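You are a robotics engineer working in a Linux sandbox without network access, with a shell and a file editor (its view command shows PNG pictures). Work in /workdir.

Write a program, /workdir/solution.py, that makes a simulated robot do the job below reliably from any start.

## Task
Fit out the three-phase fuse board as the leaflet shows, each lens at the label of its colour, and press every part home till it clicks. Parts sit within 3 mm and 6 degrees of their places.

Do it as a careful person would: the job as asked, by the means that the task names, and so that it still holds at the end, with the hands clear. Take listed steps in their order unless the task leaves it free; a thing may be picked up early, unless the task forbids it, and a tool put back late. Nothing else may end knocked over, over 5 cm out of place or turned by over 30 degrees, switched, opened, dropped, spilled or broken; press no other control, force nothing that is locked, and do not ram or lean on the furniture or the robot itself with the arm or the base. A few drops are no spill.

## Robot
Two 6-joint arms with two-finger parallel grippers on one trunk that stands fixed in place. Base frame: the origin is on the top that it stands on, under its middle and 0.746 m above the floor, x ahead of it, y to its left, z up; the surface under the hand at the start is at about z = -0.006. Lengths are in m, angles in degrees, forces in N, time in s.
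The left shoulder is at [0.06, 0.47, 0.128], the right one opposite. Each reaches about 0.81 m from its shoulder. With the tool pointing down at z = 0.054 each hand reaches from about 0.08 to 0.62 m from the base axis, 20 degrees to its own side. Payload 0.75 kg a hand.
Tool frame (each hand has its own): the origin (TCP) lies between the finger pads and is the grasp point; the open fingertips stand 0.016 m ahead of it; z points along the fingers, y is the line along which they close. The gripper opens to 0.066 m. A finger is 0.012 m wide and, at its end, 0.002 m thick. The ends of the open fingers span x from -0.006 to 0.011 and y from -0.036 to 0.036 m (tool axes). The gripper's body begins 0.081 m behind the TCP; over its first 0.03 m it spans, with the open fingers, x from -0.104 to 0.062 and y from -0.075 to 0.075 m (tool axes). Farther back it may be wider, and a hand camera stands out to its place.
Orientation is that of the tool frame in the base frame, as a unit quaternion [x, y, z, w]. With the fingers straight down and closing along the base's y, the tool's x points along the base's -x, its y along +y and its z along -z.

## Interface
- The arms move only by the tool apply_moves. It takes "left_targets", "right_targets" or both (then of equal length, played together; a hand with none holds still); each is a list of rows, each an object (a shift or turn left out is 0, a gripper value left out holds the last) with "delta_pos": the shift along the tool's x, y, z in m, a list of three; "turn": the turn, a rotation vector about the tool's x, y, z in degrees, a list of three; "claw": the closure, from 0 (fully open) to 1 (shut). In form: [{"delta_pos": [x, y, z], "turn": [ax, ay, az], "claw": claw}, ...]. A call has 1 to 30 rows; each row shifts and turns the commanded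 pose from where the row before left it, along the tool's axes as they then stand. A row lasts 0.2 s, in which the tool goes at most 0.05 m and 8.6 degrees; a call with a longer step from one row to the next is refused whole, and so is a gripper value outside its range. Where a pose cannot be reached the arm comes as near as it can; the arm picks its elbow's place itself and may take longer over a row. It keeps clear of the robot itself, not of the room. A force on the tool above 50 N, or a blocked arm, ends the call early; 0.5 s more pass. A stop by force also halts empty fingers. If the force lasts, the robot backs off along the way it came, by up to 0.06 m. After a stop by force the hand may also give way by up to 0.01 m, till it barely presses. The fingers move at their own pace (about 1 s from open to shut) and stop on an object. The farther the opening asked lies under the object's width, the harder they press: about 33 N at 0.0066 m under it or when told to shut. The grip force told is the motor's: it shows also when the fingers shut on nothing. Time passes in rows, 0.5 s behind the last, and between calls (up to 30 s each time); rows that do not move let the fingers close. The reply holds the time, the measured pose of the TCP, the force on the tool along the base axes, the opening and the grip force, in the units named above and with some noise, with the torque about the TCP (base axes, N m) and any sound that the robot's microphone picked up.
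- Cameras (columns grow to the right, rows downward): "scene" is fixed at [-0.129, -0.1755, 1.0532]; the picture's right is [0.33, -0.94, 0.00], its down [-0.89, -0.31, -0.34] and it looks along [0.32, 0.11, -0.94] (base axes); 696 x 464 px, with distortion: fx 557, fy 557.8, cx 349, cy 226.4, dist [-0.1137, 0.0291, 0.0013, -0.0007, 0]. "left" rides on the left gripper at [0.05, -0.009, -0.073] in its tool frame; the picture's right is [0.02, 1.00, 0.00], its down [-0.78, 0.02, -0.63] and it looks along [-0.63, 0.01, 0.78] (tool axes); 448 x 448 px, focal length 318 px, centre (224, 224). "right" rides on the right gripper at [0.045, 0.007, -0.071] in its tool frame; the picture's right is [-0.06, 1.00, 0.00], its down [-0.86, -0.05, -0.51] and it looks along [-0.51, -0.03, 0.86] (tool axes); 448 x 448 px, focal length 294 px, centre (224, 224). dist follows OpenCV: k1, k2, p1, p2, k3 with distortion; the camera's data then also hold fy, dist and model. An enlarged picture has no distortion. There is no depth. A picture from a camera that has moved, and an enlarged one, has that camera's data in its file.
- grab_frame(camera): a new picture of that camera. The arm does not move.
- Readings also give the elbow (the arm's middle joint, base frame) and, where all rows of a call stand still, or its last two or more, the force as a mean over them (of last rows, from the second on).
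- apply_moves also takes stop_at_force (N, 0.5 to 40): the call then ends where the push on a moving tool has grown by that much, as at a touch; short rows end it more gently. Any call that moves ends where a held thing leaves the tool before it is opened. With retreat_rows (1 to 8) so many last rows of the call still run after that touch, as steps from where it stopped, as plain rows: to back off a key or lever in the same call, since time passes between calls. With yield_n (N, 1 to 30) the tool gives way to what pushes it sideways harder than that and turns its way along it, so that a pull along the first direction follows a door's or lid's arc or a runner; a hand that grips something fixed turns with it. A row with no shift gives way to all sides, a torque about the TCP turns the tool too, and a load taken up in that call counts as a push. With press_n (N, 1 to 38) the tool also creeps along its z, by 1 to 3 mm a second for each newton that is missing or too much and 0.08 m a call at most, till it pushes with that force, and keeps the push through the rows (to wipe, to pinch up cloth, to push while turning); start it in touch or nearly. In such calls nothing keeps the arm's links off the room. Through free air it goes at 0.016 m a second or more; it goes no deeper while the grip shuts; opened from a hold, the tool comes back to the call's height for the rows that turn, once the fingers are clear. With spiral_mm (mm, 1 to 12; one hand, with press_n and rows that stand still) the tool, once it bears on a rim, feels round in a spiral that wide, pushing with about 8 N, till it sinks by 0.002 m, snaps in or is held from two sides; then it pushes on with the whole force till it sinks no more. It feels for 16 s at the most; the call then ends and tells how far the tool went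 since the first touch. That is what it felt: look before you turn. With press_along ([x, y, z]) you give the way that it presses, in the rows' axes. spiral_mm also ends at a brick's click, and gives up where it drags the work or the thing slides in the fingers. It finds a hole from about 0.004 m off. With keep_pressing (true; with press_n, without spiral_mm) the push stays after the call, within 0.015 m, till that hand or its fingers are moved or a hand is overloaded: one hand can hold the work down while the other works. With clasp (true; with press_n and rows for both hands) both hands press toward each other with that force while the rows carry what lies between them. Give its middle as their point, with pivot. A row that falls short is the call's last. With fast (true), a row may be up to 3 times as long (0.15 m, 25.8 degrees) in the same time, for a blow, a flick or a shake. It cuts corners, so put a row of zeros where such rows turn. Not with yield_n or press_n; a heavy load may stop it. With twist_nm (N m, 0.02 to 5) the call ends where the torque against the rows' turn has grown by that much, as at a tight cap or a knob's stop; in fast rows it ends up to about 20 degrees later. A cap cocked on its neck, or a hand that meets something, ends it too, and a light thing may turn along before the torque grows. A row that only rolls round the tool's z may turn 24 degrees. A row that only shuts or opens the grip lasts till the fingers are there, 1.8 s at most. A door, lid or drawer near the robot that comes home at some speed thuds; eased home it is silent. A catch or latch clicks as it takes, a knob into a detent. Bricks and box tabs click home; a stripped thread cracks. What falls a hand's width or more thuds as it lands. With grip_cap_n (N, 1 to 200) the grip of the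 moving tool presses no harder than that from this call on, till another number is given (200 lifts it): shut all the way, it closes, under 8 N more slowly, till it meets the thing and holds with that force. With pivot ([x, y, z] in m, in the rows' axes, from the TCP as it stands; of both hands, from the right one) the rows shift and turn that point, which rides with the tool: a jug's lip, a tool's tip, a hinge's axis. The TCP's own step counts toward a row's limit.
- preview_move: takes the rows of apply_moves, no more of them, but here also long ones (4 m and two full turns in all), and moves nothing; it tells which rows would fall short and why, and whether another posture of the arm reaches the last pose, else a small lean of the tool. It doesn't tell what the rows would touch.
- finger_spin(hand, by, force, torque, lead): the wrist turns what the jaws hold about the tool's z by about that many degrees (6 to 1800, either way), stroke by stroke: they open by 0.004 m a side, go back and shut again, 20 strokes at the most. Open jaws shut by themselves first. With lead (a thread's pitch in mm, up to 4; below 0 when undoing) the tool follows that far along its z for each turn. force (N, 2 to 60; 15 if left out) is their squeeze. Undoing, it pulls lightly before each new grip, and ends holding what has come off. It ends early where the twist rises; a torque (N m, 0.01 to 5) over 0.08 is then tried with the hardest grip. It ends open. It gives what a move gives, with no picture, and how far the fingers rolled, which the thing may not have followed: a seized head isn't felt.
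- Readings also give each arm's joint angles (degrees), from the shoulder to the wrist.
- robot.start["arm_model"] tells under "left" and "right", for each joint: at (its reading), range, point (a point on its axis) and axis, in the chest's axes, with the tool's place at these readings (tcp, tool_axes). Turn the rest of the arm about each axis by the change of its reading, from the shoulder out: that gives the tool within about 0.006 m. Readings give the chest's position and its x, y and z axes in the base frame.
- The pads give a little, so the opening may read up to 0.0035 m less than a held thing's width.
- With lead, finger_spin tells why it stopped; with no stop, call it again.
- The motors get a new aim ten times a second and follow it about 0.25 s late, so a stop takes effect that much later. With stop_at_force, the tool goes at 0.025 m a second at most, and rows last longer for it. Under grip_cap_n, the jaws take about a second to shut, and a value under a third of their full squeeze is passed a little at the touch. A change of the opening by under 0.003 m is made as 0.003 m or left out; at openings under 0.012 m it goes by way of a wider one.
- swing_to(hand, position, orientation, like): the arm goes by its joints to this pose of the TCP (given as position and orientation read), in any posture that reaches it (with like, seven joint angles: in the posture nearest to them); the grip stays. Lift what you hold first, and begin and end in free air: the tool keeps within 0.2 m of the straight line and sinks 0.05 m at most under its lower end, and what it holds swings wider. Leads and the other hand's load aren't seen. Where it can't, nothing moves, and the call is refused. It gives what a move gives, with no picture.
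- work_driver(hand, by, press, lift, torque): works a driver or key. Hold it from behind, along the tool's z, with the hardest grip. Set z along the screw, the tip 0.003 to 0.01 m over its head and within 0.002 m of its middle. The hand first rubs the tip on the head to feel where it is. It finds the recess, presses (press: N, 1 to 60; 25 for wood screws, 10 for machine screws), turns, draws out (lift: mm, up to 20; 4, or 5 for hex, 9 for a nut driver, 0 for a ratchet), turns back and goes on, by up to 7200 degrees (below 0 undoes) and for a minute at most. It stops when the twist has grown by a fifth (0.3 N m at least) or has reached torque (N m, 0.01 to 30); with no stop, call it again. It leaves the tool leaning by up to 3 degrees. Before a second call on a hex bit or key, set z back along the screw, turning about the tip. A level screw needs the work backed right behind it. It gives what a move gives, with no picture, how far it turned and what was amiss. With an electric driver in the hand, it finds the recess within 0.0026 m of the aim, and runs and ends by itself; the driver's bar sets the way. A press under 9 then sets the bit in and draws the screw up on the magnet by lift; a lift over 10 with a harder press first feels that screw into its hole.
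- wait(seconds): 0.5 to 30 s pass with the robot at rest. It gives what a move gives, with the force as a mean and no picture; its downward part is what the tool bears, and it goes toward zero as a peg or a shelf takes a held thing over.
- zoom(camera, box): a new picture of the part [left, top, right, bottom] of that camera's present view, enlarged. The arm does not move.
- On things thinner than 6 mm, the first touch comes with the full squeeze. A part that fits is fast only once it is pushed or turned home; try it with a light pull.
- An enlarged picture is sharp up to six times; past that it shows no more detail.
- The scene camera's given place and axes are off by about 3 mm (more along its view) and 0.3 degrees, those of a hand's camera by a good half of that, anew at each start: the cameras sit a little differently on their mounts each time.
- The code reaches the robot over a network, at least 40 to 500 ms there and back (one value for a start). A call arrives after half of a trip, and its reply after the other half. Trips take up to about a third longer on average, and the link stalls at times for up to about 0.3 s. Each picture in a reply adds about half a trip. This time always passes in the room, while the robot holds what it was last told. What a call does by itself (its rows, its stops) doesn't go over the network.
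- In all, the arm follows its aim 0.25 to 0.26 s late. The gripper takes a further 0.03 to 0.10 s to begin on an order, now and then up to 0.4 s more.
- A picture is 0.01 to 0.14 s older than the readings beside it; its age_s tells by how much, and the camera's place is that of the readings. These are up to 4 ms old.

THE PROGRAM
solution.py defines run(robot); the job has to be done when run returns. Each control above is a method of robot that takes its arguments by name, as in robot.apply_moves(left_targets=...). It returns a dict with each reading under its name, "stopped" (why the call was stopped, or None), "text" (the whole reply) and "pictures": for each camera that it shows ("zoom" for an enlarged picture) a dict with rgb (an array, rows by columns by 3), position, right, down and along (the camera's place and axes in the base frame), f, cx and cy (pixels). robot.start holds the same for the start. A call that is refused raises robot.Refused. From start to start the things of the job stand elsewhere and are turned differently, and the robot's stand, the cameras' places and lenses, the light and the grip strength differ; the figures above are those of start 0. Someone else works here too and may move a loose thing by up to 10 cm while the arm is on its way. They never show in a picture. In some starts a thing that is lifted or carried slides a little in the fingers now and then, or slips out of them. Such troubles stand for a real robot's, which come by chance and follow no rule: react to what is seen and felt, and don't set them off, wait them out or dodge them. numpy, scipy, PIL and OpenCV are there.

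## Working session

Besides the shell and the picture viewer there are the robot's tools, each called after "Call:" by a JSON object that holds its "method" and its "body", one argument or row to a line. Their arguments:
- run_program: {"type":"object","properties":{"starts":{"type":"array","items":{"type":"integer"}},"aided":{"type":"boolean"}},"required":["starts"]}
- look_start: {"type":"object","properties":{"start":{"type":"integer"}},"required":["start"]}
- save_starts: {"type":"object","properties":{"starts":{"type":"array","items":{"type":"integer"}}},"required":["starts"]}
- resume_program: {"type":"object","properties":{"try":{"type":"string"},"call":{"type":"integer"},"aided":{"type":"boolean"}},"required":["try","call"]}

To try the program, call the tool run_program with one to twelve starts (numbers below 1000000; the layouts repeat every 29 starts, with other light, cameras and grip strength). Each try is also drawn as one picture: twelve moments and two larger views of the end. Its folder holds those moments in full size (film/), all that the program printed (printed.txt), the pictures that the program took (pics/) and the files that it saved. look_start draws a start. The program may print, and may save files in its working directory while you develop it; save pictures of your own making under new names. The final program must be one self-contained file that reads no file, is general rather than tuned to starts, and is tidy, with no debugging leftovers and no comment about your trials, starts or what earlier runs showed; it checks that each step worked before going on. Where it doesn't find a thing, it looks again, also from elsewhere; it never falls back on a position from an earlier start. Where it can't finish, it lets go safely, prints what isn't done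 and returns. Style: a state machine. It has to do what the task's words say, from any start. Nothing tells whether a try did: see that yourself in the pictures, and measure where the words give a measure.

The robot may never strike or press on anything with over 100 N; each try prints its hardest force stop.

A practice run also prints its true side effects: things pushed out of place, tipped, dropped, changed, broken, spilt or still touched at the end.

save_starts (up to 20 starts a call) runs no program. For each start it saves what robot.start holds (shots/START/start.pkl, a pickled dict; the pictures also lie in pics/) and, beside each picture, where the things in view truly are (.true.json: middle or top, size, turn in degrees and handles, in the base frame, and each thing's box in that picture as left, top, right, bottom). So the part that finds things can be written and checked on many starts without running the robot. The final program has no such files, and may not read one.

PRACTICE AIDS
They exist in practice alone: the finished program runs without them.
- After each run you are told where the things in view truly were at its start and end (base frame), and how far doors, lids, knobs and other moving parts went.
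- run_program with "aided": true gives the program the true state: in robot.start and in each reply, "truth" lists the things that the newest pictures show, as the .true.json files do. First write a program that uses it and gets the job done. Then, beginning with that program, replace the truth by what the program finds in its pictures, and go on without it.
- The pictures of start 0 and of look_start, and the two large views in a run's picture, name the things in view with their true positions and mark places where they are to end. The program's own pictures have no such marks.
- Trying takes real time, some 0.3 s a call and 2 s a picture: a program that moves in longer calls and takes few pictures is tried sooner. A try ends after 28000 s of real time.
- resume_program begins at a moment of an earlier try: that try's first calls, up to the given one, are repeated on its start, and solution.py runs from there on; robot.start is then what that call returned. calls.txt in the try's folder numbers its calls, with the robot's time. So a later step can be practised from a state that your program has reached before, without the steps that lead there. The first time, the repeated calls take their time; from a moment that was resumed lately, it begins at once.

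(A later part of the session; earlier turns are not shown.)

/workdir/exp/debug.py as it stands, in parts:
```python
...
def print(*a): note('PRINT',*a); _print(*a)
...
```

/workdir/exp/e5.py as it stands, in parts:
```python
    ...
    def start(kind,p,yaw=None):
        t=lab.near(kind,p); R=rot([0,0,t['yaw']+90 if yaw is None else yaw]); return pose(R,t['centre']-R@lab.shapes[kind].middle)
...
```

```bash
cd /workdir && grep -n "    def press" solution.py; awk '/    def press\(self\)/,/    def recover/' solution.py | head -170; grep -n "def glide" -A32 solution.py
```

```text
1925:    def press_on(self, kind, column):
1940:    def press(self):
    def press(self):
        """Presses home a part that sits in its seat but is not fast, in another posture each time."""
        if self.tries > 1:
            self.arm.failures.append(self.seat() @ self.hold)
        self.press_on(self.part.kind, self.column)
        return self.verify

    def uppermost(self):
        """The fitted parts that carry no other, the latest first."""
        fitted = self.bench.fitted
        return [(kind, column) for kind, column in fitted[::-1] if (CARRIES.get(kind), column) not in fitted]

    def inspect(self):
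        """Looks over the whole board, at the end or after a part was heard to pop loose."""
        bench = self.bench
        arm = min(self.arms, key=lambda each: norm(each.T[:3, 3] - bench.T[:3, 3]))
        gone = self.uppermost()
        for y in sorted(COLUMNS, key=abs):
            self.travel(arm, viewpoint(arm, apply(bench.T, y * MM * Y), 0.3, bench.fixed)[0], WIDEST)
            view = arm.look()
            self.measure_board(view, near=False)
            gone = [seat for seat in gone if self.seated(view, *seat) < 0.25]
            if not gone:
                break
        popped = self.latched() < len(bench.fitted)
        bench.fitted = [seat for seat in bench.fitted if seat not in gone]
        bench.rebuild()
        if popped and gone:
            bench.suspect(bench.T[:3, 3], 0.15, 2)
            return self.choose
        return self.secure if popped else self.finish

    def secure(self):
        """Presses on the fitted parts in turn, until the one that came loose has clicked again."""
        self.mishaps += 5
        for kind, column in self.uppermost():
            if self.latched() < len(self.bench.fitted):
                self.press_on(kind, column)
        return self.choose

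    # ------------------------------------------------------------ states: trouble and the end

    def recover(self):
713:    def glide(self, path, **options):
714-        """Runs along a path of joint readings, easing in and out."""
715-        path = np.vstack([self.q, path])
716-        poses = self.kin.tool(path)
717-        steps = np.max([norm(np.diff(poses[:, :3, 3], axis=0)) / 0.05, norm(rotvec(inv(poses[:-1]) @ poses[1:])) / 15,
718-                        np.abs(np.diff(path, axis=0) / [9, 8, 9, 14, 12, 18]).max(1)], 0)
719-        gone = np.r_[0, np.cumsum(steps + 1e-9)]
720-        rows = np.arange(int(gone[-1]) + 3)
721-        progress = np.cumsum(np.minimum(np.minimum(rows, rows[::-1]) + 0.7, 2.5))
722-        places = progress / progress[-1] * gone[-1]
723-        return self.follow(np.transpose([np.interp(places, gone, joint) for joint in path.T]), fast=True, **options)
724-
725-    def swing(self, q):
726-        """Aims the joints afresh, so that the aim is known again."""
727-        aim = q - self.lag(q, np.tanh((q - self.q) / 0.06))
728-        T = self.kin.tool(aim)
729-        self.read(self.call("swing_to", hand=self.side, position=T[:3, 3].tolist(), like=self.kin.as_read(aim),
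730-                            orientation=Rotation.from_matrix(T[:3, :3]).as_quat().tolist()))
731-        self.aim, self.aim_known = aim, not self.reply["stopped"]
732-
733-    def look(self, box=None):
734-        """A picture from the hand's camera, or an enlarged part of one."""
735-        if box is None:
736-            view = View(self.call("grab_frame", camera=self.side)["pictures"][self.side])
737-        else:
738-            view = View(self.call("zoom", camera=self.side, box=[int(v) for v in box])["pictures"]["zoom"])
739-        self.q = self.kin.joints(view.T @ inv(self.mount))[0]
740-        view.arm, view.q, view.T = self, self.q, self.camera_pose(self.q)
741-        view.covered = view.silhouette(finger_shape(self.opening), self.T, view.f / 50)
742-        return view
743-
744-    def find_fingertips(self):
745-        """Learns from a picture of the open fingers where the camera truly sits on the hand."""
```

```bash
cd /workdir && awk '{printf "%s:%s:%s ", $1,$2,substr($4,1,2)} END{print ""}' runs/029_start119/calls.txt | fold -w 220; ls runs/029_start119/pics | tr '\n' ' ' | fold -w 220
```

```text
1:1.3:sw 2:1.4:gr 3:4.0:sw 4:4.1:gr 5:8.2:ap 6:8.3:gr 7:12.1:ap 8:12.2:gr 9:15.5:ap 10:15.6:gr 11:19.0:ap 12:19.1:gr 13:22.6:ap 14:27.3:ap 15:27.4:gr 16:30.7:ap 17:30.9:gr 18:34.0:ap 19:34.1:gr 20:37.0:ap 21:37.1:gr 22:3
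7.6:zo 23:39.1:zo 24:40.4:zo 25:41.8:zo 26:43.1:zo 27:44.5:zo 28:45.9:zo 29:51.3:ap 30:54.3:ap 31:54.5:gr 32:55.0:zo 33:56.4:zo 34:57.8:zo 35:59.2:zo 36:60.6:zo 37:62.1:zo 38:63.5:zo 39:64.8:zo 40:66.1:zo 41:69.9:ap 42:7
0.0:gr 43:70.3:zo 44:71.7:zo 45:73.0:zo 46:74.3:zo 47:75.7:zo 48:77.2:zo 49:78.4:zo 50:79.7:zo 51:81.0:zo 52:85.2:ap 53:85.3:gr 54:85.7:zo 55:87.1:zo 56:92.8:ap 57:95.2:ap 58:95.4:gr 59:95.7:zo 60:97.2:zo 61:98.7:zo 62:1
15.8:ap 63:118.3:ap 64:118.4:gr 65:119.8:ap 66:121.0:ap 67:122.3:ap 68:123.5:ap 69:124.8:ap 70:126.0:ap 71:127.8:ap 72:127.9:gr 73:132.1:ap 74:132.3:gr 75:133.7:ap 76:134.5:ap 77:135.3:ap 78:135.5:gr 79:136.4:ap 80:137.2
:ap 81:138.1:ap 82:139.0:ap 83:139.8:ap 84:140.6:ap 85:141.5:ap 86:142.5:ap 87:143.7:ap 88:145.6:ap 89:145.7:gr 90:150.4:ap 91:150.5:gr 92:151.9:ap 93:153.1:ap 94:154.3:ap 95:155.6:ap 96:156.8:ap 97:158.2:ap 98:160.1:ap 
99:160.2:gr 100:165.3:ap 101:166.5:ap 102:168.3:ap 103:169.6:ap 104:171.4:ap 105:176.3:ap 106:176.4:gr 107:178.0:ap 108:179.2:ap 109:180.4:ap 110:181.7:ap 111:182.9:ap 112:184.3:ap 113:186.2:ap 114:186.3:gr 115:189.5:ap 
116:189.6:gr 117:191.0:ap 118:191.8:ap 119:192.7:ap 120:192.8:gr 121:193.7:ap 122:194.5:ap 123:195.3:ap 124:196.2:ap 125:197.0:ap 126:197.8:ap 127:198.9:ap 128:200.1:ap 129:201.9:ap 130:202.1:gr 131:206.4:ap 132:206.6:gr
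 133:208.0:ap 134:209.2:ap 135:210.4:ap 136:211.7:ap 137:212.9:ap 138:214.3:ap 139:216.1:ap 140:216.3:gr 141:220.6:ap 142:220.8:gr 143:222.1:ap 144:223.0:ap 145:223.8:ap 146:223.9:gr 147:224.8:ap 148:225.7:ap 149:226.5:a
p 150:227.3:ap 151:228.1:ap 152:229.1:ap 153:229.9:ap 154:231.0:ap 155:232.2:ap 156:234.1:ap 157:234.2:gr 158:247.3:ap 159:250.6:ap 160:250.7:gr 161:252.9:ap 162:254.1:ap 163:255.3:ap 164:256.6:ap 165:257.8:ap 166:259.2:
ap 167:261.1:ap 168:261.2:gr 169:265.3:ap 170:266.5:ap 171:268.2:ap 172:270.2:ap 173:272.1:ap 174:276.6:ap 175:280.9:ap 176:281.0:gr 177:283.2:ap 178:284.5:ap 179:285.7:ap 180:287.1:ap 181:288.3:ap 182:289.9:ap 183:291.8
:ap 184:291.9:gr 185:295.4:ap 186:295.6:gr 187:296.9:ap 188:297.7:ap 189:298.5:ap 190:298.6:gr 191:299.9:ap 192:300.8:ap 193:301.6:ap 194:302.4:ap 195:303.2:ap 196:304.1:ap 197:305.0:ap 198:305.8:ap 199:306.6:ap 200:307.
7:ap 201:308.9:ap 202:310.7:ap 203:310.9:gr 204:314.7:ap 205:318.6:ap 206:318.7:gr 207:321.0:ap 208:322.3:ap 209:323.5:ap 210:324.7:ap 211:326.0:ap 212:327.2:ap 213:329.0:ap 214:329.1:gr 215:332.4:ap 216:332.6:gr 217:334
.0:ap 218:334.9:ap 219:335.7:ap 220:335.8:gr 221:337.1:ap 222:337.9:ap 223:338.8:ap 224:339.6:ap 225:340.6:ap 226:341.5:ap 227:342.3:ap 228:343.1:ap 229:343.9:ap 230:344.8:ap 231:345.8:ap 232:347.9:ap 233:349.7:ap 234:34
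9.8:gr 235:354.7:ap 236:355.5:sw 237:356.8:ap 238:358.2:ap 239:359.0:sw 240:362.6:ap 241:362.7:gr 242:366.8:ap 243:366.9:gr 244:369.0:ap 245:369.8:ap 246:370.7:ap 247:371.5:ap 248:372.3:ap 249:373.1:ap 250:374.1:ap 251:3
74.9:ap 252:375.7:ap 253:376.8:ap 254:378.4:ap 255:380.4:ap 256:380.6:gr 257:385.0:ap 258:388.9:ap 259:389.0:gr 260:390.9:ap 261:392.2:ap 262:393.4:ap 263:394.6:ap 264:395.9:ap 265:397.1:ap 266:398.9:ap 267:399.0:gr 268:
402.6:ap 269:402.7:gr 270:403.8:ap 271:404.6:ap 272:405.5:ap 273:405.6:gr 274:406.6:ap 275:407.4:ap 276:408.2:ap 277:409.1:ap 278:409.9:ap 279:410.7:ap 280:411.6:ap 281:412.5:ap 282:413.3:ap 283:414.3:ap 284:416.2:ap 285
:418.0:ap 286:418.1:gr 287:430.8:ap 288:433.4:ap 289:433.6:gr 290:435.1:ap 291:436.4:ap 292:437.6:ap 293:438.8:ap 294:440.1:ap 295:441.3:ap 296:443.1:ap 297:443.2:gr 298:447.0:ap 299:448.2:ap 300:449.8:ap 301:451.1:ap 30
2:452.9:ap 303:457.0:ap 304:457.1:gr 305:459.3:ap 306:460.5:ap 307:461.8:ap 308:463.0:ap 309:464.2:ap 310:465.6:ap 311:467.5:ap 312:467.6:gr 313:470.7:ap 314:470.8:gr 315:472.5:ap 316:473.3:ap 317:474.1:ap 318:474.3:gr 3
19:475.4:ap 320:476.3:ap 321:477.1:ap 322:477.2:gr 323:478.5:ap 324:479.3:ap 325:480.2:ap 326:481.0:ap 327:481.8:ap 328:482.7:ap 329:483.5:ap 330:484.5:ap 331:485.7:ap 332:487.6:ap 333:487.7:gr 334:491.8:ap 335:491.9:gr 
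336:493.3:ap 337:494.5:ap 338:495.8:ap 339:497.0:ap 340:498.2:ap 341:499.5:ap 342:501.3:ap 343:501.4:gr 344:505.5:ap 345:506.7:ap 346:508.4:ap 347:509.6:ap 348:511.4:ap 349:515.5:ap 350:515.6:gr 351:517.8:ap 352:518.6:ap
 353:519.8:ap 354:521.1:ap 355:522.4:ap 356:523.6:ap 357:525.5:ap 358:525.6:gr 359:528.7:ap 360:528.8:gr 361:530.5:ap 362:531.3:ap 363:532.1:ap 364:532.2:gr 365:533.2:ap 366:534.0:ap 367:534.8:ap 368:535.7:ap 369:536.5:a
p 370:537.3:ap 371:538.2:ap 372:539.0:ap 373:539.8:ap 374:540.8:ap 375:541.8:ap 376:543.0:ap 377:544.9:ap 378:545.0:gr 379:549.7:ap 380:549.8:gr 381:551.1:ap 382:552.4:ap 383:553.6:ap 384:554.8:ap 385:556.1:ap 386:557.3:
ap 387:559.1:ap 388:559.2:gr 389:563.1:ap 390:564.4:ap 391:566.0:ap 392:567.2:ap 393:569.1:ap 394:572.6:ap 395:572.8:gr 396:575.1:ap 397:576.3:ap 398:577.5:ap 399:578.8:ap 400:580.0:ap 401:581.2:ap 402:583.0:ap 403:583.2
:gr 404:586.7:ap 405:586.8:gr 406:588.5:ap 407:589.3:ap 408:590.1:ap 409:590.3:gr 410:591.2:ap 411:592.0:ap 412:592.9:ap 413:593.7:ap 414:594.5:ap 415:595.4:ap 416:596.4:ap 417:597.2:ap 418:597.3:gr 419:598.3:ap 420:599.
1:ap 421:600.0:ap 422:600.9:ap 423:601.7:ap 424:602.6:ap 425:603.4:ap 426:604.3:ap 427:605.1:ap 428:606.0:ap 429:607.0:ap 430:608.2:ap 431:610.1:ap 432:610.2:gr 433:615.4:ap 434:615.5:gr 435:617.6:ap 436:618.9:ap 437:620
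.1:ap 438:621.3:ap 439:622.6:ap 440:623.8:ap 441:625.6:ap 442:625.7:gr 443:629.2:ap 444:629.3:gr 445:630.8:ap 446:631.6:ap 447:632.6:ap 448:632.8:gr 449:633.7:ap 450:634.5:ap 451:635.3:ap 452:636.1:ap 453:637.0:ap 454:63
8.0:ap 455:639.4:ap 456:641.3:ap 457:641.4:gr 458:646.0:ap 459:649.1:ap 460:649.2:gr 461:651.5:ap 462:652.8:ap 463:654.0:ap 464:655.2:ap 465:656.4:ap 466:657.7:ap 467:659.5:ap 468:659.6:gr 469:663.5:ap 470:663.6:gr 471:6
65.1:ap 472:665.9:ap 473:666.8:ap 474:666.9:gr 475:668.0:ap 476:668.9:ap 477:669.7:ap 478:670.6:ap 479:671.5:ap 480:672.3:ap 481:673.1:ap 482:674.1:ap 483:676.4:ap 484:678.2:ap 485:678.4:gr 486:685.0:ap 487:685.1:gr 488:
687.5:ap 489:688.7:ap 490:689.9:ap 491:691.1:ap 492:692.4:ap 493:693.6:ap 494:695.4:ap 495:695.5:gr 496:701.8:ap 497:702.0:gr 498:703.9:ap 499:704.7:ap 500:705.5:ap 501:705.6:gr 502:706.6:ap 503:707.4:ap 504:708.5:ap 505
:708.6:gr 506:709.5:ap 507:710.4:ap 508:711.2:ap 509:712.0:ap 510:712.8:ap 511:713.7:ap 512:714.7:ap 513:717.0:ap 514:718.8:ap 515:718.9:gr 516:721.6:ap 517:721.8:gr 518:724.2:ap 519:728.3:ap 
000_left.json 000_left.png 000_right.json 000_right.png 000_scene.json 000_scene.png 002_left.json 002_left.png 004_right.json 004_right.png 007_left.json 007_left.png 009_left.json 009_left.png 012_left.json 012_left.pn
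g 014_left.json 014_left.png 018_right.json 018_right.png 021_right.json 021_right.png 023_right.json 023_right.png 026_right.json 026_right.png 027_zoom.json 027_zoom.png 028_zoom.json 028_zoom.png 029_zoom.json 029_zoo
m.png 030_zoom.json 030_zoom.png 031_zoom.json 031_zoom.png 033_zoom.json 033_zoom.png 034_zoom.json 034_zoom.png 038_left.json 038_left.png 039_zoom.json 039_zoom.png 040_zoom.json 040_zoom.png 042_zoom.json 042_zoom.pn
g 043_zoom.json 043_zoom.png 044_zoom.json 044_zoom.png 045_zoom.json 045_zoom.png 047_zoom.json 047_zoom.png 048_zoom.json 048_zoom.png 049_zoom.json 049_zoom.png 052_left.json 052_left.png 053_zoom.json 053_zoom.png 05
4_zoom.json 054_zoom.png 055_zoom.json 055_zoom.png 056_zoom.json 056_zoom.png 057_zoom.json 057_zoom.png 059_zoom.json 059_zoom.png 060_zoom.json 060_zoom.png 061_zoom.json 061_zoom.png 062_zoom.json 062_zoom.png 065_le
ft.json 065_left.png 066_zoom.json 066_zoom.png 067_zoom.json 067_zoom.png 072_right.json 072_right.png 073_zoom.json 073_zoom.png 074_zoom.json 074_zoom.png 075_zoom.json 075_zoom.png 080_left.json 080_left.png 089_left
.json 089_left.png 092_left.json 092_left.png 096_left.json 096_left.png 108_left.json 108_left.png 111_left.json 111_left.png 120_left.json 120_left.png 128_left.json 128_left.png 137_left.json 137_left.png 140_left.jso
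n 140_left.png 144_left.json 144_left.png 155_left.json 155_left.png 157_left.json 157_left.png 166_left.json 166_left.png 168_left.json 168_left.png 173_left.json 173_left.png 184_left.json 184_left.png 188_right.json 1
88_right.png 197_right.json 197_right.png 206_left.json 206_left.png 215_left.json 215_left.png 217_left.json 217_left.png 221_left.json 221_left.png 235_left.json 235_left.png 238_right.json 238_right.png 247_right.json
 247_right.png 249_right.json 249_right.png 253_right.json 253_right.png 268_right.json 268_right.png 276_left.json 276_left.png 278_left.json 278_left.png 291_left.json 291_left.png 295_right.json 295_right.png 303_righ
t.json 303_right.png 305_right.json 305_right.png 310_right.json 310_right.png 323_right.json 323_right.png 327_left.json 327_left.png 335_left.json 335_left.png 343_left.json 343_left.png 351_left.json 351_left.png 353_
left.json 353_left.png 357_left.json 357_left.png 361_left.json 361_left.png 373_left.json 373_left.png 375_left.json 375_left.png 383_left.json 383_left.png 391_left.json 391_left.png 399_left.json 399_left.png 401_left
.json 401_left.png 405_left.json 405_left.png 420_left.json 420_left.png 422_left.json 422_left.png 430_left.json 430_left.png 438_left.json 438_left.png 446_left.json 446_left.png 448_left.json 448_left.png 452_left.jso
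n 452_left.png 462_left.json 462_left.png 476_left.json 476_left.png 478_left.json 478_left.png 486_left.json 486_left.png 489_left.json 489_left.png 493_left.json 493_left.png 502_left.json 502_left.png 505_right.json 5
05_right.png 513_right.json 513_right.png 516_right.json 516_right.png 520_right.json 520_right.png 531_right.json 531_right.png 533_right.json 533_right.png 541_right.json 541_right.png 544_right.json 544_right.png 548_
right.json 548_right.png 552_right.json 552_right.png 562_right.json 562_right.png 564_right.json 564_right.png 
```

```bash
cd /workdir && sed -n 1925,1939p final_v2.py && awk '/    def recover\(self\)/,0' final_v2.py && cat > solution.py <<'E'
def run(robot):
    print("STOPPED:", robot.start.get("stopped"))
    print(robot.start["text"])
    robot.grab_frame(camera="right")
    robot.grab_frame(camera="scene")
E
```

```text
    def press_on(self, kind, column):
        """Presses on a part in its seat from above, with the fingertips."""
        self.arm, self.hold, opening = best_press(self.bench, self.arms, kind, column)
        arm, self.place, self.board = self.arm, self.bench.seat(kind, column), self.bench.T
        self.reach(arm, self.seat(0.04) @ self.hold, opening=WIDEST)
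        view = arm.look()
        view.covered |= view.silhouette(self.bench.shapes[kind], self.seat(), 15)
        self.measure_board(view, near=False)
        self.move(arm, self.seat(0.025) @ self.hold, opening=opening, learn=True, rest=3)
        for height in (0.019, 0.015, 0.012, 0.01):
            self.move(arm, self.seat(height) @ self.hold, learn=True)
        self.push(np.eye(4), 55)
        self.move(arm, self.seat(0.04) @ self.hold)
        arm.send(opening=WIDEST, rest=2)

    def recover(self):
        """Gets the hands into free air after a mishap and takes stock."""
        if self.routes is None:
            for arm in self.arms:
                arm.line(shift(0.04 * Z) @ arm.T)
            return self.locate if self.mishaps < 4 else None
        if self.attempt:
            self.attempt[0].failures.append(self.attempt[1])
        if self.holding and self.arm.opening < 0.008:
            self.holding, self.tries, self.part.T = False, 0, self.arm.T @ inv(self.hold)
            self.placed = norm((self.part.T - self.seat())[:2, 3]) < 0.02  # it may have dropped into its seat
            if not self.placed:
                self.bench.forget(self.part)
        for arm in sorted(self.arms, key=lambda each: each is self.arm):
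            if np.abs(arm.q - arm.home).max() < 5:
                continue
            if not (self.holding and arm is self.arm):
                arm.send(opening=arm.opening + CLEARANCE, rest=2)
                arm.line(arm.T @ shift(-0.03 * Z))
            if arm.T[2, 3] < 0.15:
                arm.follow([arm.q - [0, raised, 0, 0, 0, 0] for raised in (1.5, 3, 4.5)])
            arm.swing(arm.q)
        if not self.holding:
            return self.look_again if self.placed and self.mishaps <= 20 else self.choose
        self.tries += 1
        return self.route if self.tries < 5 and self.mishaps <= 20 else self.put_away

    def abandon(self):
        """Lowers a part that is still held onto what is under it, and lets it go."""
        if self.holding:
            arm = self.arm
            points = np.vstack([apply(inv(self.hold), self.routes.shape.hull), finger_points(arm.opening), HAND_POINTS])
            arm.line(shift(self.bench.fixed.depth(apply(arm.T, points)) * Z) @ arm.T)
            self.let_go(arm, self.width)
        return self.finish

    def finish(self):
        """Parks both hands clear of the board."""
        for arm in self.arms:
            self.travel(arm, arm.home, WIDEST, alone=False)

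    def report(self):
        fitted = self.bench.fitted if self.bench else []
        missing = [f"{NAMES[kind]} {column + 1}" for kind in ORDER for column in range(3) if (kind, column) not in fitted]
        print("Not fitted (counted from the left): " + ", ".join(missing) if missing else "All twelve parts have clicked home.")


def run(robot):
    Job(robot).run()
```

Call:
{"method": "resume_program", "body": {
  "try": "029_start119",
  "call": 235
}}

```text
start 119: the program ran to its end; ended at 355 s after 2 calls; force stops 0; side effects: none; picture: runs/030_start119/film.png
truly, at the start (base frame, m): porcelain fuse base middle [0.483, 0.468, 0.008], turned -131.0 degrees; porcelain fuse base middle [0.197, 0.346, 0.012], turned -123.0 degrees; porcelain fuse base middle [0.429, 0.251, 0.017], turned 110.0 degrees; panel lamp body middle [0.419, -0.111, 0.025], turned 69.0 degrees; panel lamp body middle [0.427, -0.19, 0.024], turned 7.0 degrees; panel lamp body middle [0.465, -0.279, 0.013], turned -111.0 degrees; porcelain fuse carrier middle [0.312, 0.373, 0.017], turned 14.0 degrees; porcelain fuse carrier middle [0.208, 0.422, 0.017], turned -20.0 degrees; porcelain fuse carrier middle [0.308, 0.262, 0.017], turned -55.0 degrees; lamp lens middle [0.23, -0.135, 0.014], turned 66.0 degrees; lamp lens middle [0.276, -0.253, 0.014], turned 5.0 degrees; lamp lens middle [0.316, -0.105, 0.014], turned 178.0 degrees; three-phase fuse board middle [0.336, 0.096, 0.023], turned -89.0 degrees; fuse board kit board middle [0.336, 0.096, 0.009], turned -89.0 degrees; fuse board leaflet middle [0.602, 0.157, 0.117], turned -85.0 degrees; yellow link plug middle [0.252, 0.607, -0.004], turned 116.0 degrees
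truly, at the end (base frame, m): porcelain fuse base middle [0.309, 0.095, 0.051], turned -89.0 degrees; porcelain fuse base middle [0.31, 0.027, 0.051], turned -89.0 degrees; porcelain fuse base middle [0.307, 0.163, 0.051], turned -89.0 degrees; panel lamp body middle [0.385, 0.096, 0.044], turned 123.0 degrees; panel lamp body middle [0.427, -0.191, 0.024], turned 7.0 degrees; panel lamp body middle [0.383, 0.165, 0.043], turned -112.0 degrees; porcelain fuse carrier middle [0.312, 0.373, 0.017], turned 14.0 degrees; porcelain fuse carrier middle [0.208, 0.422, 0.017], turned -20.0 degrees; porcelain fuse carrier middle [0.308, 0.262, 0.017], turned -55.0 degrees; lamp lens middle [0.23, -0.135, 0.014], turned 66.0 degrees; lamp lens middle [0.276, -0.253, 0.014], turned 5.0 degrees; lamp lens middle [0.316, -0.105, 0.014], turned 178.0 degrees; yellow link plug middle [0.245, -0.48, -0.004], turned 99.0 degrees; yellow link plug middle [0.234, -0.446, -0.004], turned 93.0 degrees; yellow link lead middle [0.308, -0.44, -0.005]; yellow link plug middle [0.252, 0.607, -0.004], turned 116.0 degrees
STOPPED: None
clock: 354.7
left_position: [0.2498, 0.4682, 0.2278]
left_orientation: [0.0, 1.0, -0.003, 0.0]
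left_force: [4.0, -2.0, 2.9]
left_mean force: [4.38, -2.09, 2.88]
left_torque: [0.07, -0.08, 0.13]
left_opening: 0.0584
left_gripper_force: 0.1
left_joint angles: [0.3, -32.3, 0.0, 119.6, 0.3, 92.7, 0.3]
left_elbow: [-0.0501, 0.4711, 0.4129]
right_position: [0.2384, -0.4735, 0.1994]
right_orientation: [-0.001, 1.0, 0.014, 0.004]
right_force: [5.4, 0.9, 3.5]
right_mean force: [5.08, 0.0, 2.96]
right_torque: [-0.11, -0.15, 0.07]
right_opening: 0.0584
right_gripper_force: 0.0
right_joint angles: [-2.9, -34.8, 0.0, 126.6, 1.6, 88.0, -3.1]
right_elbow: [-0.0619, -0.4641, 0.408]
right joints allow a turn about the tool's z of: [170.0, -170.0]
chest position: [0.0, 0.0001, 0.128]
chest axes: [[1.0, 0.0, 0.0], [0.0, 1.0, 0.0], [0.0, 0.0, 1.0]]
```

Call:
{"method": "resume_program", "body": {
  "try": "029_start119",
  "call": 236
}}

```text
start 119: the program ran to its end; ended at 356 s after 2 calls; force stops 0; side effects: none; picture: runs/031_start119/film.png
truly, at the start (base frame, m): porcelain fuse base middle [0.483, 0.468, 0.008], turned -131.0 degrees; porcelain fuse base middle [0.197, 0.346, 0.012], turned -123.0 degrees; porcelain fuse base middle [0.429, 0.251, 0.017], turned 110.0 degrees; panel lamp body middle [0.419, -0.111, 0.025], turned 69.0 degrees; panel lamp body middle [0.427, -0.19, 0.024], turned 7.0 degrees; panel lamp body middle [0.465, -0.279, 0.013], turned -111.0 degrees; porcelain fuse carrier middle [0.312, 0.373, 0.017], turned 14.0 degrees; porcelain fuse carrier middle [0.208, 0.422, 0.017], turned -20.0 degrees; porcelain fuse carrier middle [0.308, 0.262, 0.017], turned -55.0 degrees; lamp lens middle [0.23, -0.135, 0.014], turned 66.0 degrees; lamp lens middle [0.276, -0.253, 0.014], turned 5.0 degrees; lamp lens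 middle [0.316, -0.105, 0.014], turned 178.0 degrees; three-phase fuse board middle [0.336, 0.096, 0.023], turned -89.0 degrees; fuse board kit board middle [0.336, 0.096, 0.009], turned -89.0 degrees; fuse board leaflet middle [0.602, 0.157, 0.117], turned -85.0 degrees; yellow link plug middle [0.252, 0.607, -0.004], turned 116.0 degrees
truly, at the end (base frame, m): porcelain fuse base middle [0.309, 0.095, 0.051], turned -89.0 degrees; porcelain fuse base middle [0.31, 0.027, 0.051], turned -89.0 degrees; porcelain fuse base middle [0.307, 0.163, 0.051], turned -89.0 degrees; panel lamp body middle [0.385, 0.096, 0.044], turned 123.0 degrees; panel lamp body middle [0.427, -0.191, 0.024], turned 7.0 degrees; panel lamp body middle [0.383, 0.165, 0.043], turned -112.0 degrees; porcelain fuse carrier middle [0.312, 0.373, 0.017], turned 14.0 degrees; porcelain fuse carrier middle [0.208, 0.422, 0.017], turned -20.0 degrees; porcelain fuse carrier middle [0.308, 0.262, 0.017], turned -55.0 degrees; lamp lens middle [0.23, -0.135, 0.014], turned 66.0 degrees; lamp lens middle [0.276, -0.253, 0.014], turned 5.0 degrees; lamp lens middle [0.316, -0.105, 0.014], turned 178.0 degrees; yellow link plug middle [0.245, -0.48, -0.004], turned 99.0 degrees; yellow link plug middle [0.234, -0.446, -0.004], turned 93.0 degrees; yellow link lead middle [0.308, -0.44, -0.005]; yellow link plug middle [0.252, 0.607, -0.004], turned 116.0 degrees
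STOPPED: None
clock: 355.5
left_position: [0.2498, 0.4682, 0.2278]
left_orientation: [0.0, 1.0, -0.003, 0.0]
left_force: [4.0, -2.0, 2.9]
left_torque: [0.05, -0.11, 0.09]
left_opening: 0.0584
left_gripper_force: 0.0
left_joint angles: [0.3, -32.3, 0.0, 119.6, 0.3, 92.7, 0.3]
left_elbow: [-0.0499, 0.4712, 0.4129]
right_position: [0.2383, -0.4733, 0.1993]
right_orientation: [-0.001, 1.0, 0.015, 0.003]
right_force: [-1.3, 0.8, -0.3]
right_torque: [-0.07, 0.07, -0.08]
right_opening: 0.0584
right_gripper_force: 0.0
right_joint angles: [-3.0, -34.8, 0.0, 126.6, 1.7, 88.0, -3.1]
right_elbow: [-0.0621, -0.464, 0.4078]
chest position: [0.0, 0.0001, 0.128]
chest axes: [[1.0, 0.0, 0.0], [0.0, 1.0, 0.0], [0.0, 0.0, 1.0]]
```

Call:
{"method": "resume_program", "body": {
  "try": "029_start119",
  "call": 237
}}

```text
start 119: the program ran to its end; ended at 357 s after 2 calls; force stops 0; side effects: none; picture: runs/032_start119/film.png
truly, at the start (base frame, m): porcelain fuse base middle [0.483, 0.468, 0.008], turned -131.0 degrees; porcelain fuse base middle [0.197, 0.346, 0.012], turned -123.0 degrees; porcelain fuse base middle [0.429, 0.251, 0.017], turned 110.0 degrees; panel lamp body middle [0.419, -0.111, 0.025], turned 69.0 degrees; panel lamp body middle [0.427, -0.19, 0.024], turned 7.0 degrees; panel lamp body middle [0.465, -0.279, 0.013], turned -111.0 degrees; porcelain fuse carrier middle [0.312, 0.373, 0.017], turned 14.0 degrees; porcelain fuse carrier middle [0.208, 0.422, 0.017], turned -20.0 degrees; porcelain fuse carrier middle [0.308, 0.262, 0.017], turned -55.0 degrees; lamp lens middle [0.23, -0.135, 0.014], turned 66.0 degrees; lamp lens middle [0.276, -0.253, 0.014], turned 5.0 degrees; lamp lens middle [0.316, -0.105, 0.014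], turned 178.0 degrees; three-phase fuse board middle [0.336, 0.096, 0.023], turned -89.0 degrees; fuse board kit board middle [0.336, 0.096, 0.009], turned -89.0 degrees; fuse board leaflet middle [0.602, 0.157, 0.117], turned -85.0 degrees; yellow link plug middle [0.252, 0.607, -0.004], turned 116.0 degrees
truly, at the end (base frame, m): porcelain fuse base middle [0.309, 0.095, 0.051], turned -89.0 degrees; porcelain fuse base middle [0.31, 0.027, 0.051], turned -89.0 degrees; porcelain fuse base middle [0.307, 0.163, 0.051], turned -89.0 degrees; panel lamp body middle [0.385, 0.096, 0.044], turned 123.0 degrees; panel lamp body middle [0.427, -0.191, 0.024], turned 7.0 degrees; panel lamp body middle [0.383, 0.165, 0.043], turned -112.0 degrees; porcelain fuse carrier middle [0.312, 0.373, 0.017], turned 14.0 degrees; porcelain fuse carrier middle [0.208, 0.422, 0.017], turned -20.0 degrees; porcelain fuse carrier middle [0.308, 0.262, 0.017], turned -55.0 degrees; lamp lens middle [0.23, -0.135, 0.014], turned 66.0 degrees; lamp lens middle [0.276, -0.253, 0.014], turned 5.0 degrees; lamp lens middle [0.316, -0.105, 0.014], turned 178.0 degrees; yellow link plug middle [0.245, -0.48, -0.004], turned 99.0 degrees; yellow link plug middle [0.234, -0.446, -0.004], turned 93.0 degrees; yellow link lead middle [0.308, -0.44, -0.005]; yellow link plug middle [0.252, 0.607, -0.004], turned 116.0 degrees
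STOPPED: None
clock: 356.8
left_position: [0.2498, 0.4682, 0.2277]
left_orientation: [0.0, 1.0, -0.003, 0.0]
left_force: [4.0, -2.0, 2.9]
left_mean force: [4.4, -2.06, 2.91]
left_torque: [0.07, -0.08, 0.13]
left_opening: 0.0584
left_gripper_force: 0.1
left_joint angles: [0.3, -32.3, 0.0, 119.6, 0.3, 92.7, 0.3]
left_elbow: [-0.0501, 0.4711, 0.4129]
right_position: [0.2384, -0.4732, 0.1994]
right_orientation: [-0.001, 1.0, 0.015, 0.004]
right_force: [-1.3, 2.3, 0.5]
right_mean force: [-1.27, 1.51, -0.04]
right_torque: [-0.1, 0.03, -0.13]
right_opening: 0.066
right_gripper_force: 0.0
right_joint angles: [-3.0, -34.8, 0.0, 126.6, 1.7, 88.0, -3.2]
right_elbow: [-0.0619, -0.4641, 0.408]
right joints allow a turn about the tool's z of: [170.0, -170.0]
chest position: [0.0, 0.0001, 0.128]
chest axes: [[1.0, 0.0, 0.0], [0.0, 1.0, 0.0], [0.0, 0.0, 1.0]]
```

Call:
{"method": "resume_program", "body": {
  "try": "029_start119",
  "call": 238
}}

```text
start 119: the program ran to its end; ended at 359 s after 2 calls; force stops 0; side effects: none; picture: runs/033_start119/film.png
truly, at the start (base frame, m): porcelain fuse base middle [0.483, 0.468, 0.008], turned -131.0 degrees; porcelain fuse base middle [0.197, 0.346, 0.012], turned -123.0 degrees; porcelain fuse base middle [0.429, 0.251, 0.017], turned 110.0 degrees; panel lamp body middle [0.419, -0.111, 0.025], turned 69.0 degrees; panel lamp body middle [0.427, -0.19, 0.024], turned 7.0 degrees; panel lamp body middle [0.465, -0.279, 0.013], turned -111.0 degrees; porcelain fuse carrier middle [0.312, 0.373, 0.017], turned 14.0 degrees; porcelain fuse carrier middle [0.208, 0.422, 0.017], turned -20.0 degrees; porcelain fuse carrier middle [0.308, 0.262, 0.017], turned -55.0 degrees; lamp lens middle [0.23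, -0.135, 0.014], turned 66.0 degrees; lamp lens middle [0.276, -0.253, 0.014], turned 5.0 degrees; lamp lens middle [0.316, -0.105, 0.014], turned 178.0 degrees; three-phase fuse board middle [0.336, 0.096, 0.023], turned -89.0 degrees; fuse board kit board middle [0.336, 0.096, 0.009], turned -89.0 degrees; fuse board leaflet middle [0.602, 0.157, 0.117], turned -85.0 degrees; yellow link plug middle [0.252, 0.607, -0.004], turned 116.0 degrees
truly, at the end (base frame, m): porcelain fuse base middle [0.309, 0.095, 0.051], turned -89.0 degrees; porcelain fuse base middle [0.31, 0.027, 0.051], turned -89.0 degrees; porcelain fuse base middle [0.307, 0.163, 0.051], turned -89.0 degrees; panel lamp body middle [0.385, 0.096, 0.044], turned 123.0 degrees; panel lamp body middle [0.427, -0.191, 0.024], turned 7.0 degrees; panel lamp body middle [0.383, 0.165, 0.043], turned -112.0 degrees; porcelain fuse carrier middle [0.312, 0.373, 0.017], turned 14.0 degrees; porcelain fuse carrier middle [0.208, 0.422, 0.017], turned -20.0 degrees; porcelain fuse carrier middle [0.308, 0.262, 0.017], turned -55.0 degrees; lamp lens middle [0.23, -0.135, 0.014], turned 66.0 degrees; lamp lens middle [0.276, -0.253, 0.014], turned 5.0 degrees; lamp lens middle [0.316, -0.105, 0.014], turned 178.0 degrees; yellow link plug middle [0.245, -0.48, -0.004], turned 99.0 degrees; yellow link plug middle [0.234, -0.446, -0.004], turned 93.0 degrees; yellow link lead middle [0.308, -0.44, -0.005]; yellow link plug middle [0.252, 0.607, -0.004], turned 116.0 degrees
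STOPPED: None
clock: 358.2
left_position: [0.2498, 0.4682, 0.2277]
left_orientation: [0.0, 1.0, -0.003, 0.0]
left_force: [4.0, -2.0, 2.9]
left_torque: [0.05, -0.11, 0.09]
left_opening: 0.0584
left_gripper_force: 0.0
left_joint angles: [0.3, -32.3, 0.0, 119.6, 0.3, 92.7, 0.3]
left_elbow: [-0.0499, 0.4712, 0.4129]
right_position: [0.2388, -0.4742, 0.228]
right_orientation: [-0.001, 1.0, 0.015, 0.003]
right_force: [-3.4, 1.2, -5.5]
right_torque: [0.03, -0.09, -0.08]
right_opening: 0.066
right_gripper_force: 0.0
right_joint angles: [-3.3, -34.6, 0.0, 121.0, 1.7, 93.4, -3.3]
right_elbow: [-0.0611, -0.463, 0.4088]
right joints allow a turn about the tool's z of: [170.0, -170.0]
chest position: [0.0, 0.0001, 0.128]
chest axes: [[1.0, 0.0, 0.0], [0.0, 1.0, 0.0], [0.0, 0.0, 1.0]]
```

```bash
cd /workdir && sed -n 630,712p final_v2.py
```

```text
    def call(self, control, **arguments):
        """Calls the robot, and counts the parts that are heard to click home or to pop loose."""
        reply = getattr(self.robot, control)(**arguments)
        sounds = " ".join(line for line in reply["text"].splitlines() if line.startswith("heard"))
        self.latched += sounds.count("snap") + sounds.count("click") - sounds.count("pop")
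        return reply

    def true_pose(self, q, errors=None):
        errors = self.errors if errors is None else errors
        return shift(errors[6:9]) @ self.kin.tool(q + errors[:6])

    def camera_pose(self, q, errors=None):
        errors = self.errors if errors is None else errors
        return self.true_pose(q, errors) @ nudged(self.mount, errors[9:])

    @property
    def T(self):
        return self.true_pose(self.q)

    def joints(self, T):
        """The readings at which the tool truly stands at T, and their room in degrees."""
        q, room = self.kin.joints(shift(-self.errors[6:9]) @ T)
        q = q - self.errors[:6]
        return q, np.minimum(room, np.minimum(q - self.kin.limits[:, 0], self.kin.limits[:, 1] - q).min(-1))

    def lag(self, q, way):
        """How far the joints rest from their aims after going that way (-1 to 1 each)."""
        weight = self.kin.gravity(q)
        learnt = (self.bias[0] * (1 - way) + self.bias[1] * (1 + way)) / 2
        return SAG * weight - way * (STICK + STICK_LOADED * np.abs(weight)) + learnt + self.drift

    def send(self, aims=(), opening=None, rest=0, **options):
        """Aims the joints at each of these in turn, a row each; returns whether all rows ran."""
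        poses = self.kin.tool([self.aim] + list(aims))
        limit = 3 if options.get("fast") else 1
        rows = []
        for A, B in zip(poses, poses[1:]):
            n = int(max(norm(B[:3, 3] - A[:3, 3]) / 0.049, norm(rotvec(inv(A) @ B)) / 8.5) / limit) + 1
            way = between(A, B, np.linspace(0, 1, n + 1))
            rows += [{"delta_pos": D[:3, 3].tolist(), "turn": rotvec(D).tolist()} for D in inv(way[:-1]) @ way[1:]]
        rows += [{"delta_pos": [0, 0, 0]} for _ in range(rest)]
        if opening is not None:
            rows[0]["claw"] = float(np.clip(1 - opening / WIDEST, 0, 1))
        self.aim = np.array(aims[-1]) if len(aims) else self.aim
        for first in range(0, len(rows), 30):
            self.read(self.call("apply_moves", **{self.side + "_targets": rows[first:first + 30]}, **options))
            if self.reply["stopped"] or "out of reach" in self.reply["text"]:
                self.aim, self.aim_known = self.q.copy(), False
                return False
        return True

    def follow(self, path, learn=False, strain=0, **options):
        """Takes the joints through these readings, a row each; in free air it can learn their lag.

        strain is added to the aims, to make the tool push. Returns whether the arm has followed.
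        """
        path = np.asarray(path)
        ahead = path[np.minimum(np.arange(len(path)) + 1, len(path) - 1)]
        way = np.tanh((ahead - np.vstack([self.q, self.q, path])[:len(path)]) / 0.06)
        self.drift = self.drift * 0.88 ** len(path)
        start = [self.q - self.lag(self.q, way[0])] if len(path) > 1 else np.zeros((0, 6))
        done = self.send(np.vstack([start, path - self.lag(path, way)]) + strain, **options)
        astray = norm((self.kin.tool(path[-1]) - self.kin.tool(self.q))[:3, 3])
        if done and astray > 0.03 and not np.any(strain):
            self.swing(self.q)
            return False
        if done and learn:
            miss = np.clip(self.q - path[-1], -0.5, 0.5)
            self.bias = np.clip(self.bias + 0.12 * miss * np.clip([-way[-1], way[-1]], 0, 1), -0.5, 0.5)
            self.drift = self.drift + 0.7 * miss * np.abs(way[-1])
        return done

    def strain(self, force, point):
        """By how much the aims must lead the joints for the tool to push with that force at a point."""
        wrench = np.r_[force, np.cross(point - self.T[:3, 3], force)]
        return np.degrees(self.kin.jacobian(self.q).T @ wrench / STIFFNESS)

    def line(self, T, pace=0.012, **options):
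        """Goes straight to T, pace metres a row."""
        step = difference(T, self.T)
        n = int(max(norm(step[:3]) / pace, np.degrees(norm(step[3:])) / 7)) + 1
        return self.follow(self.joints(between(self.T, T, np.arange(1, n + 1) / n))[0], **options)
```

```bash
cd /workdir && cp final_v2.py solution.py && cmp solution.py runs/029_start117/solution.py && echo restored
```

```text
restored
```

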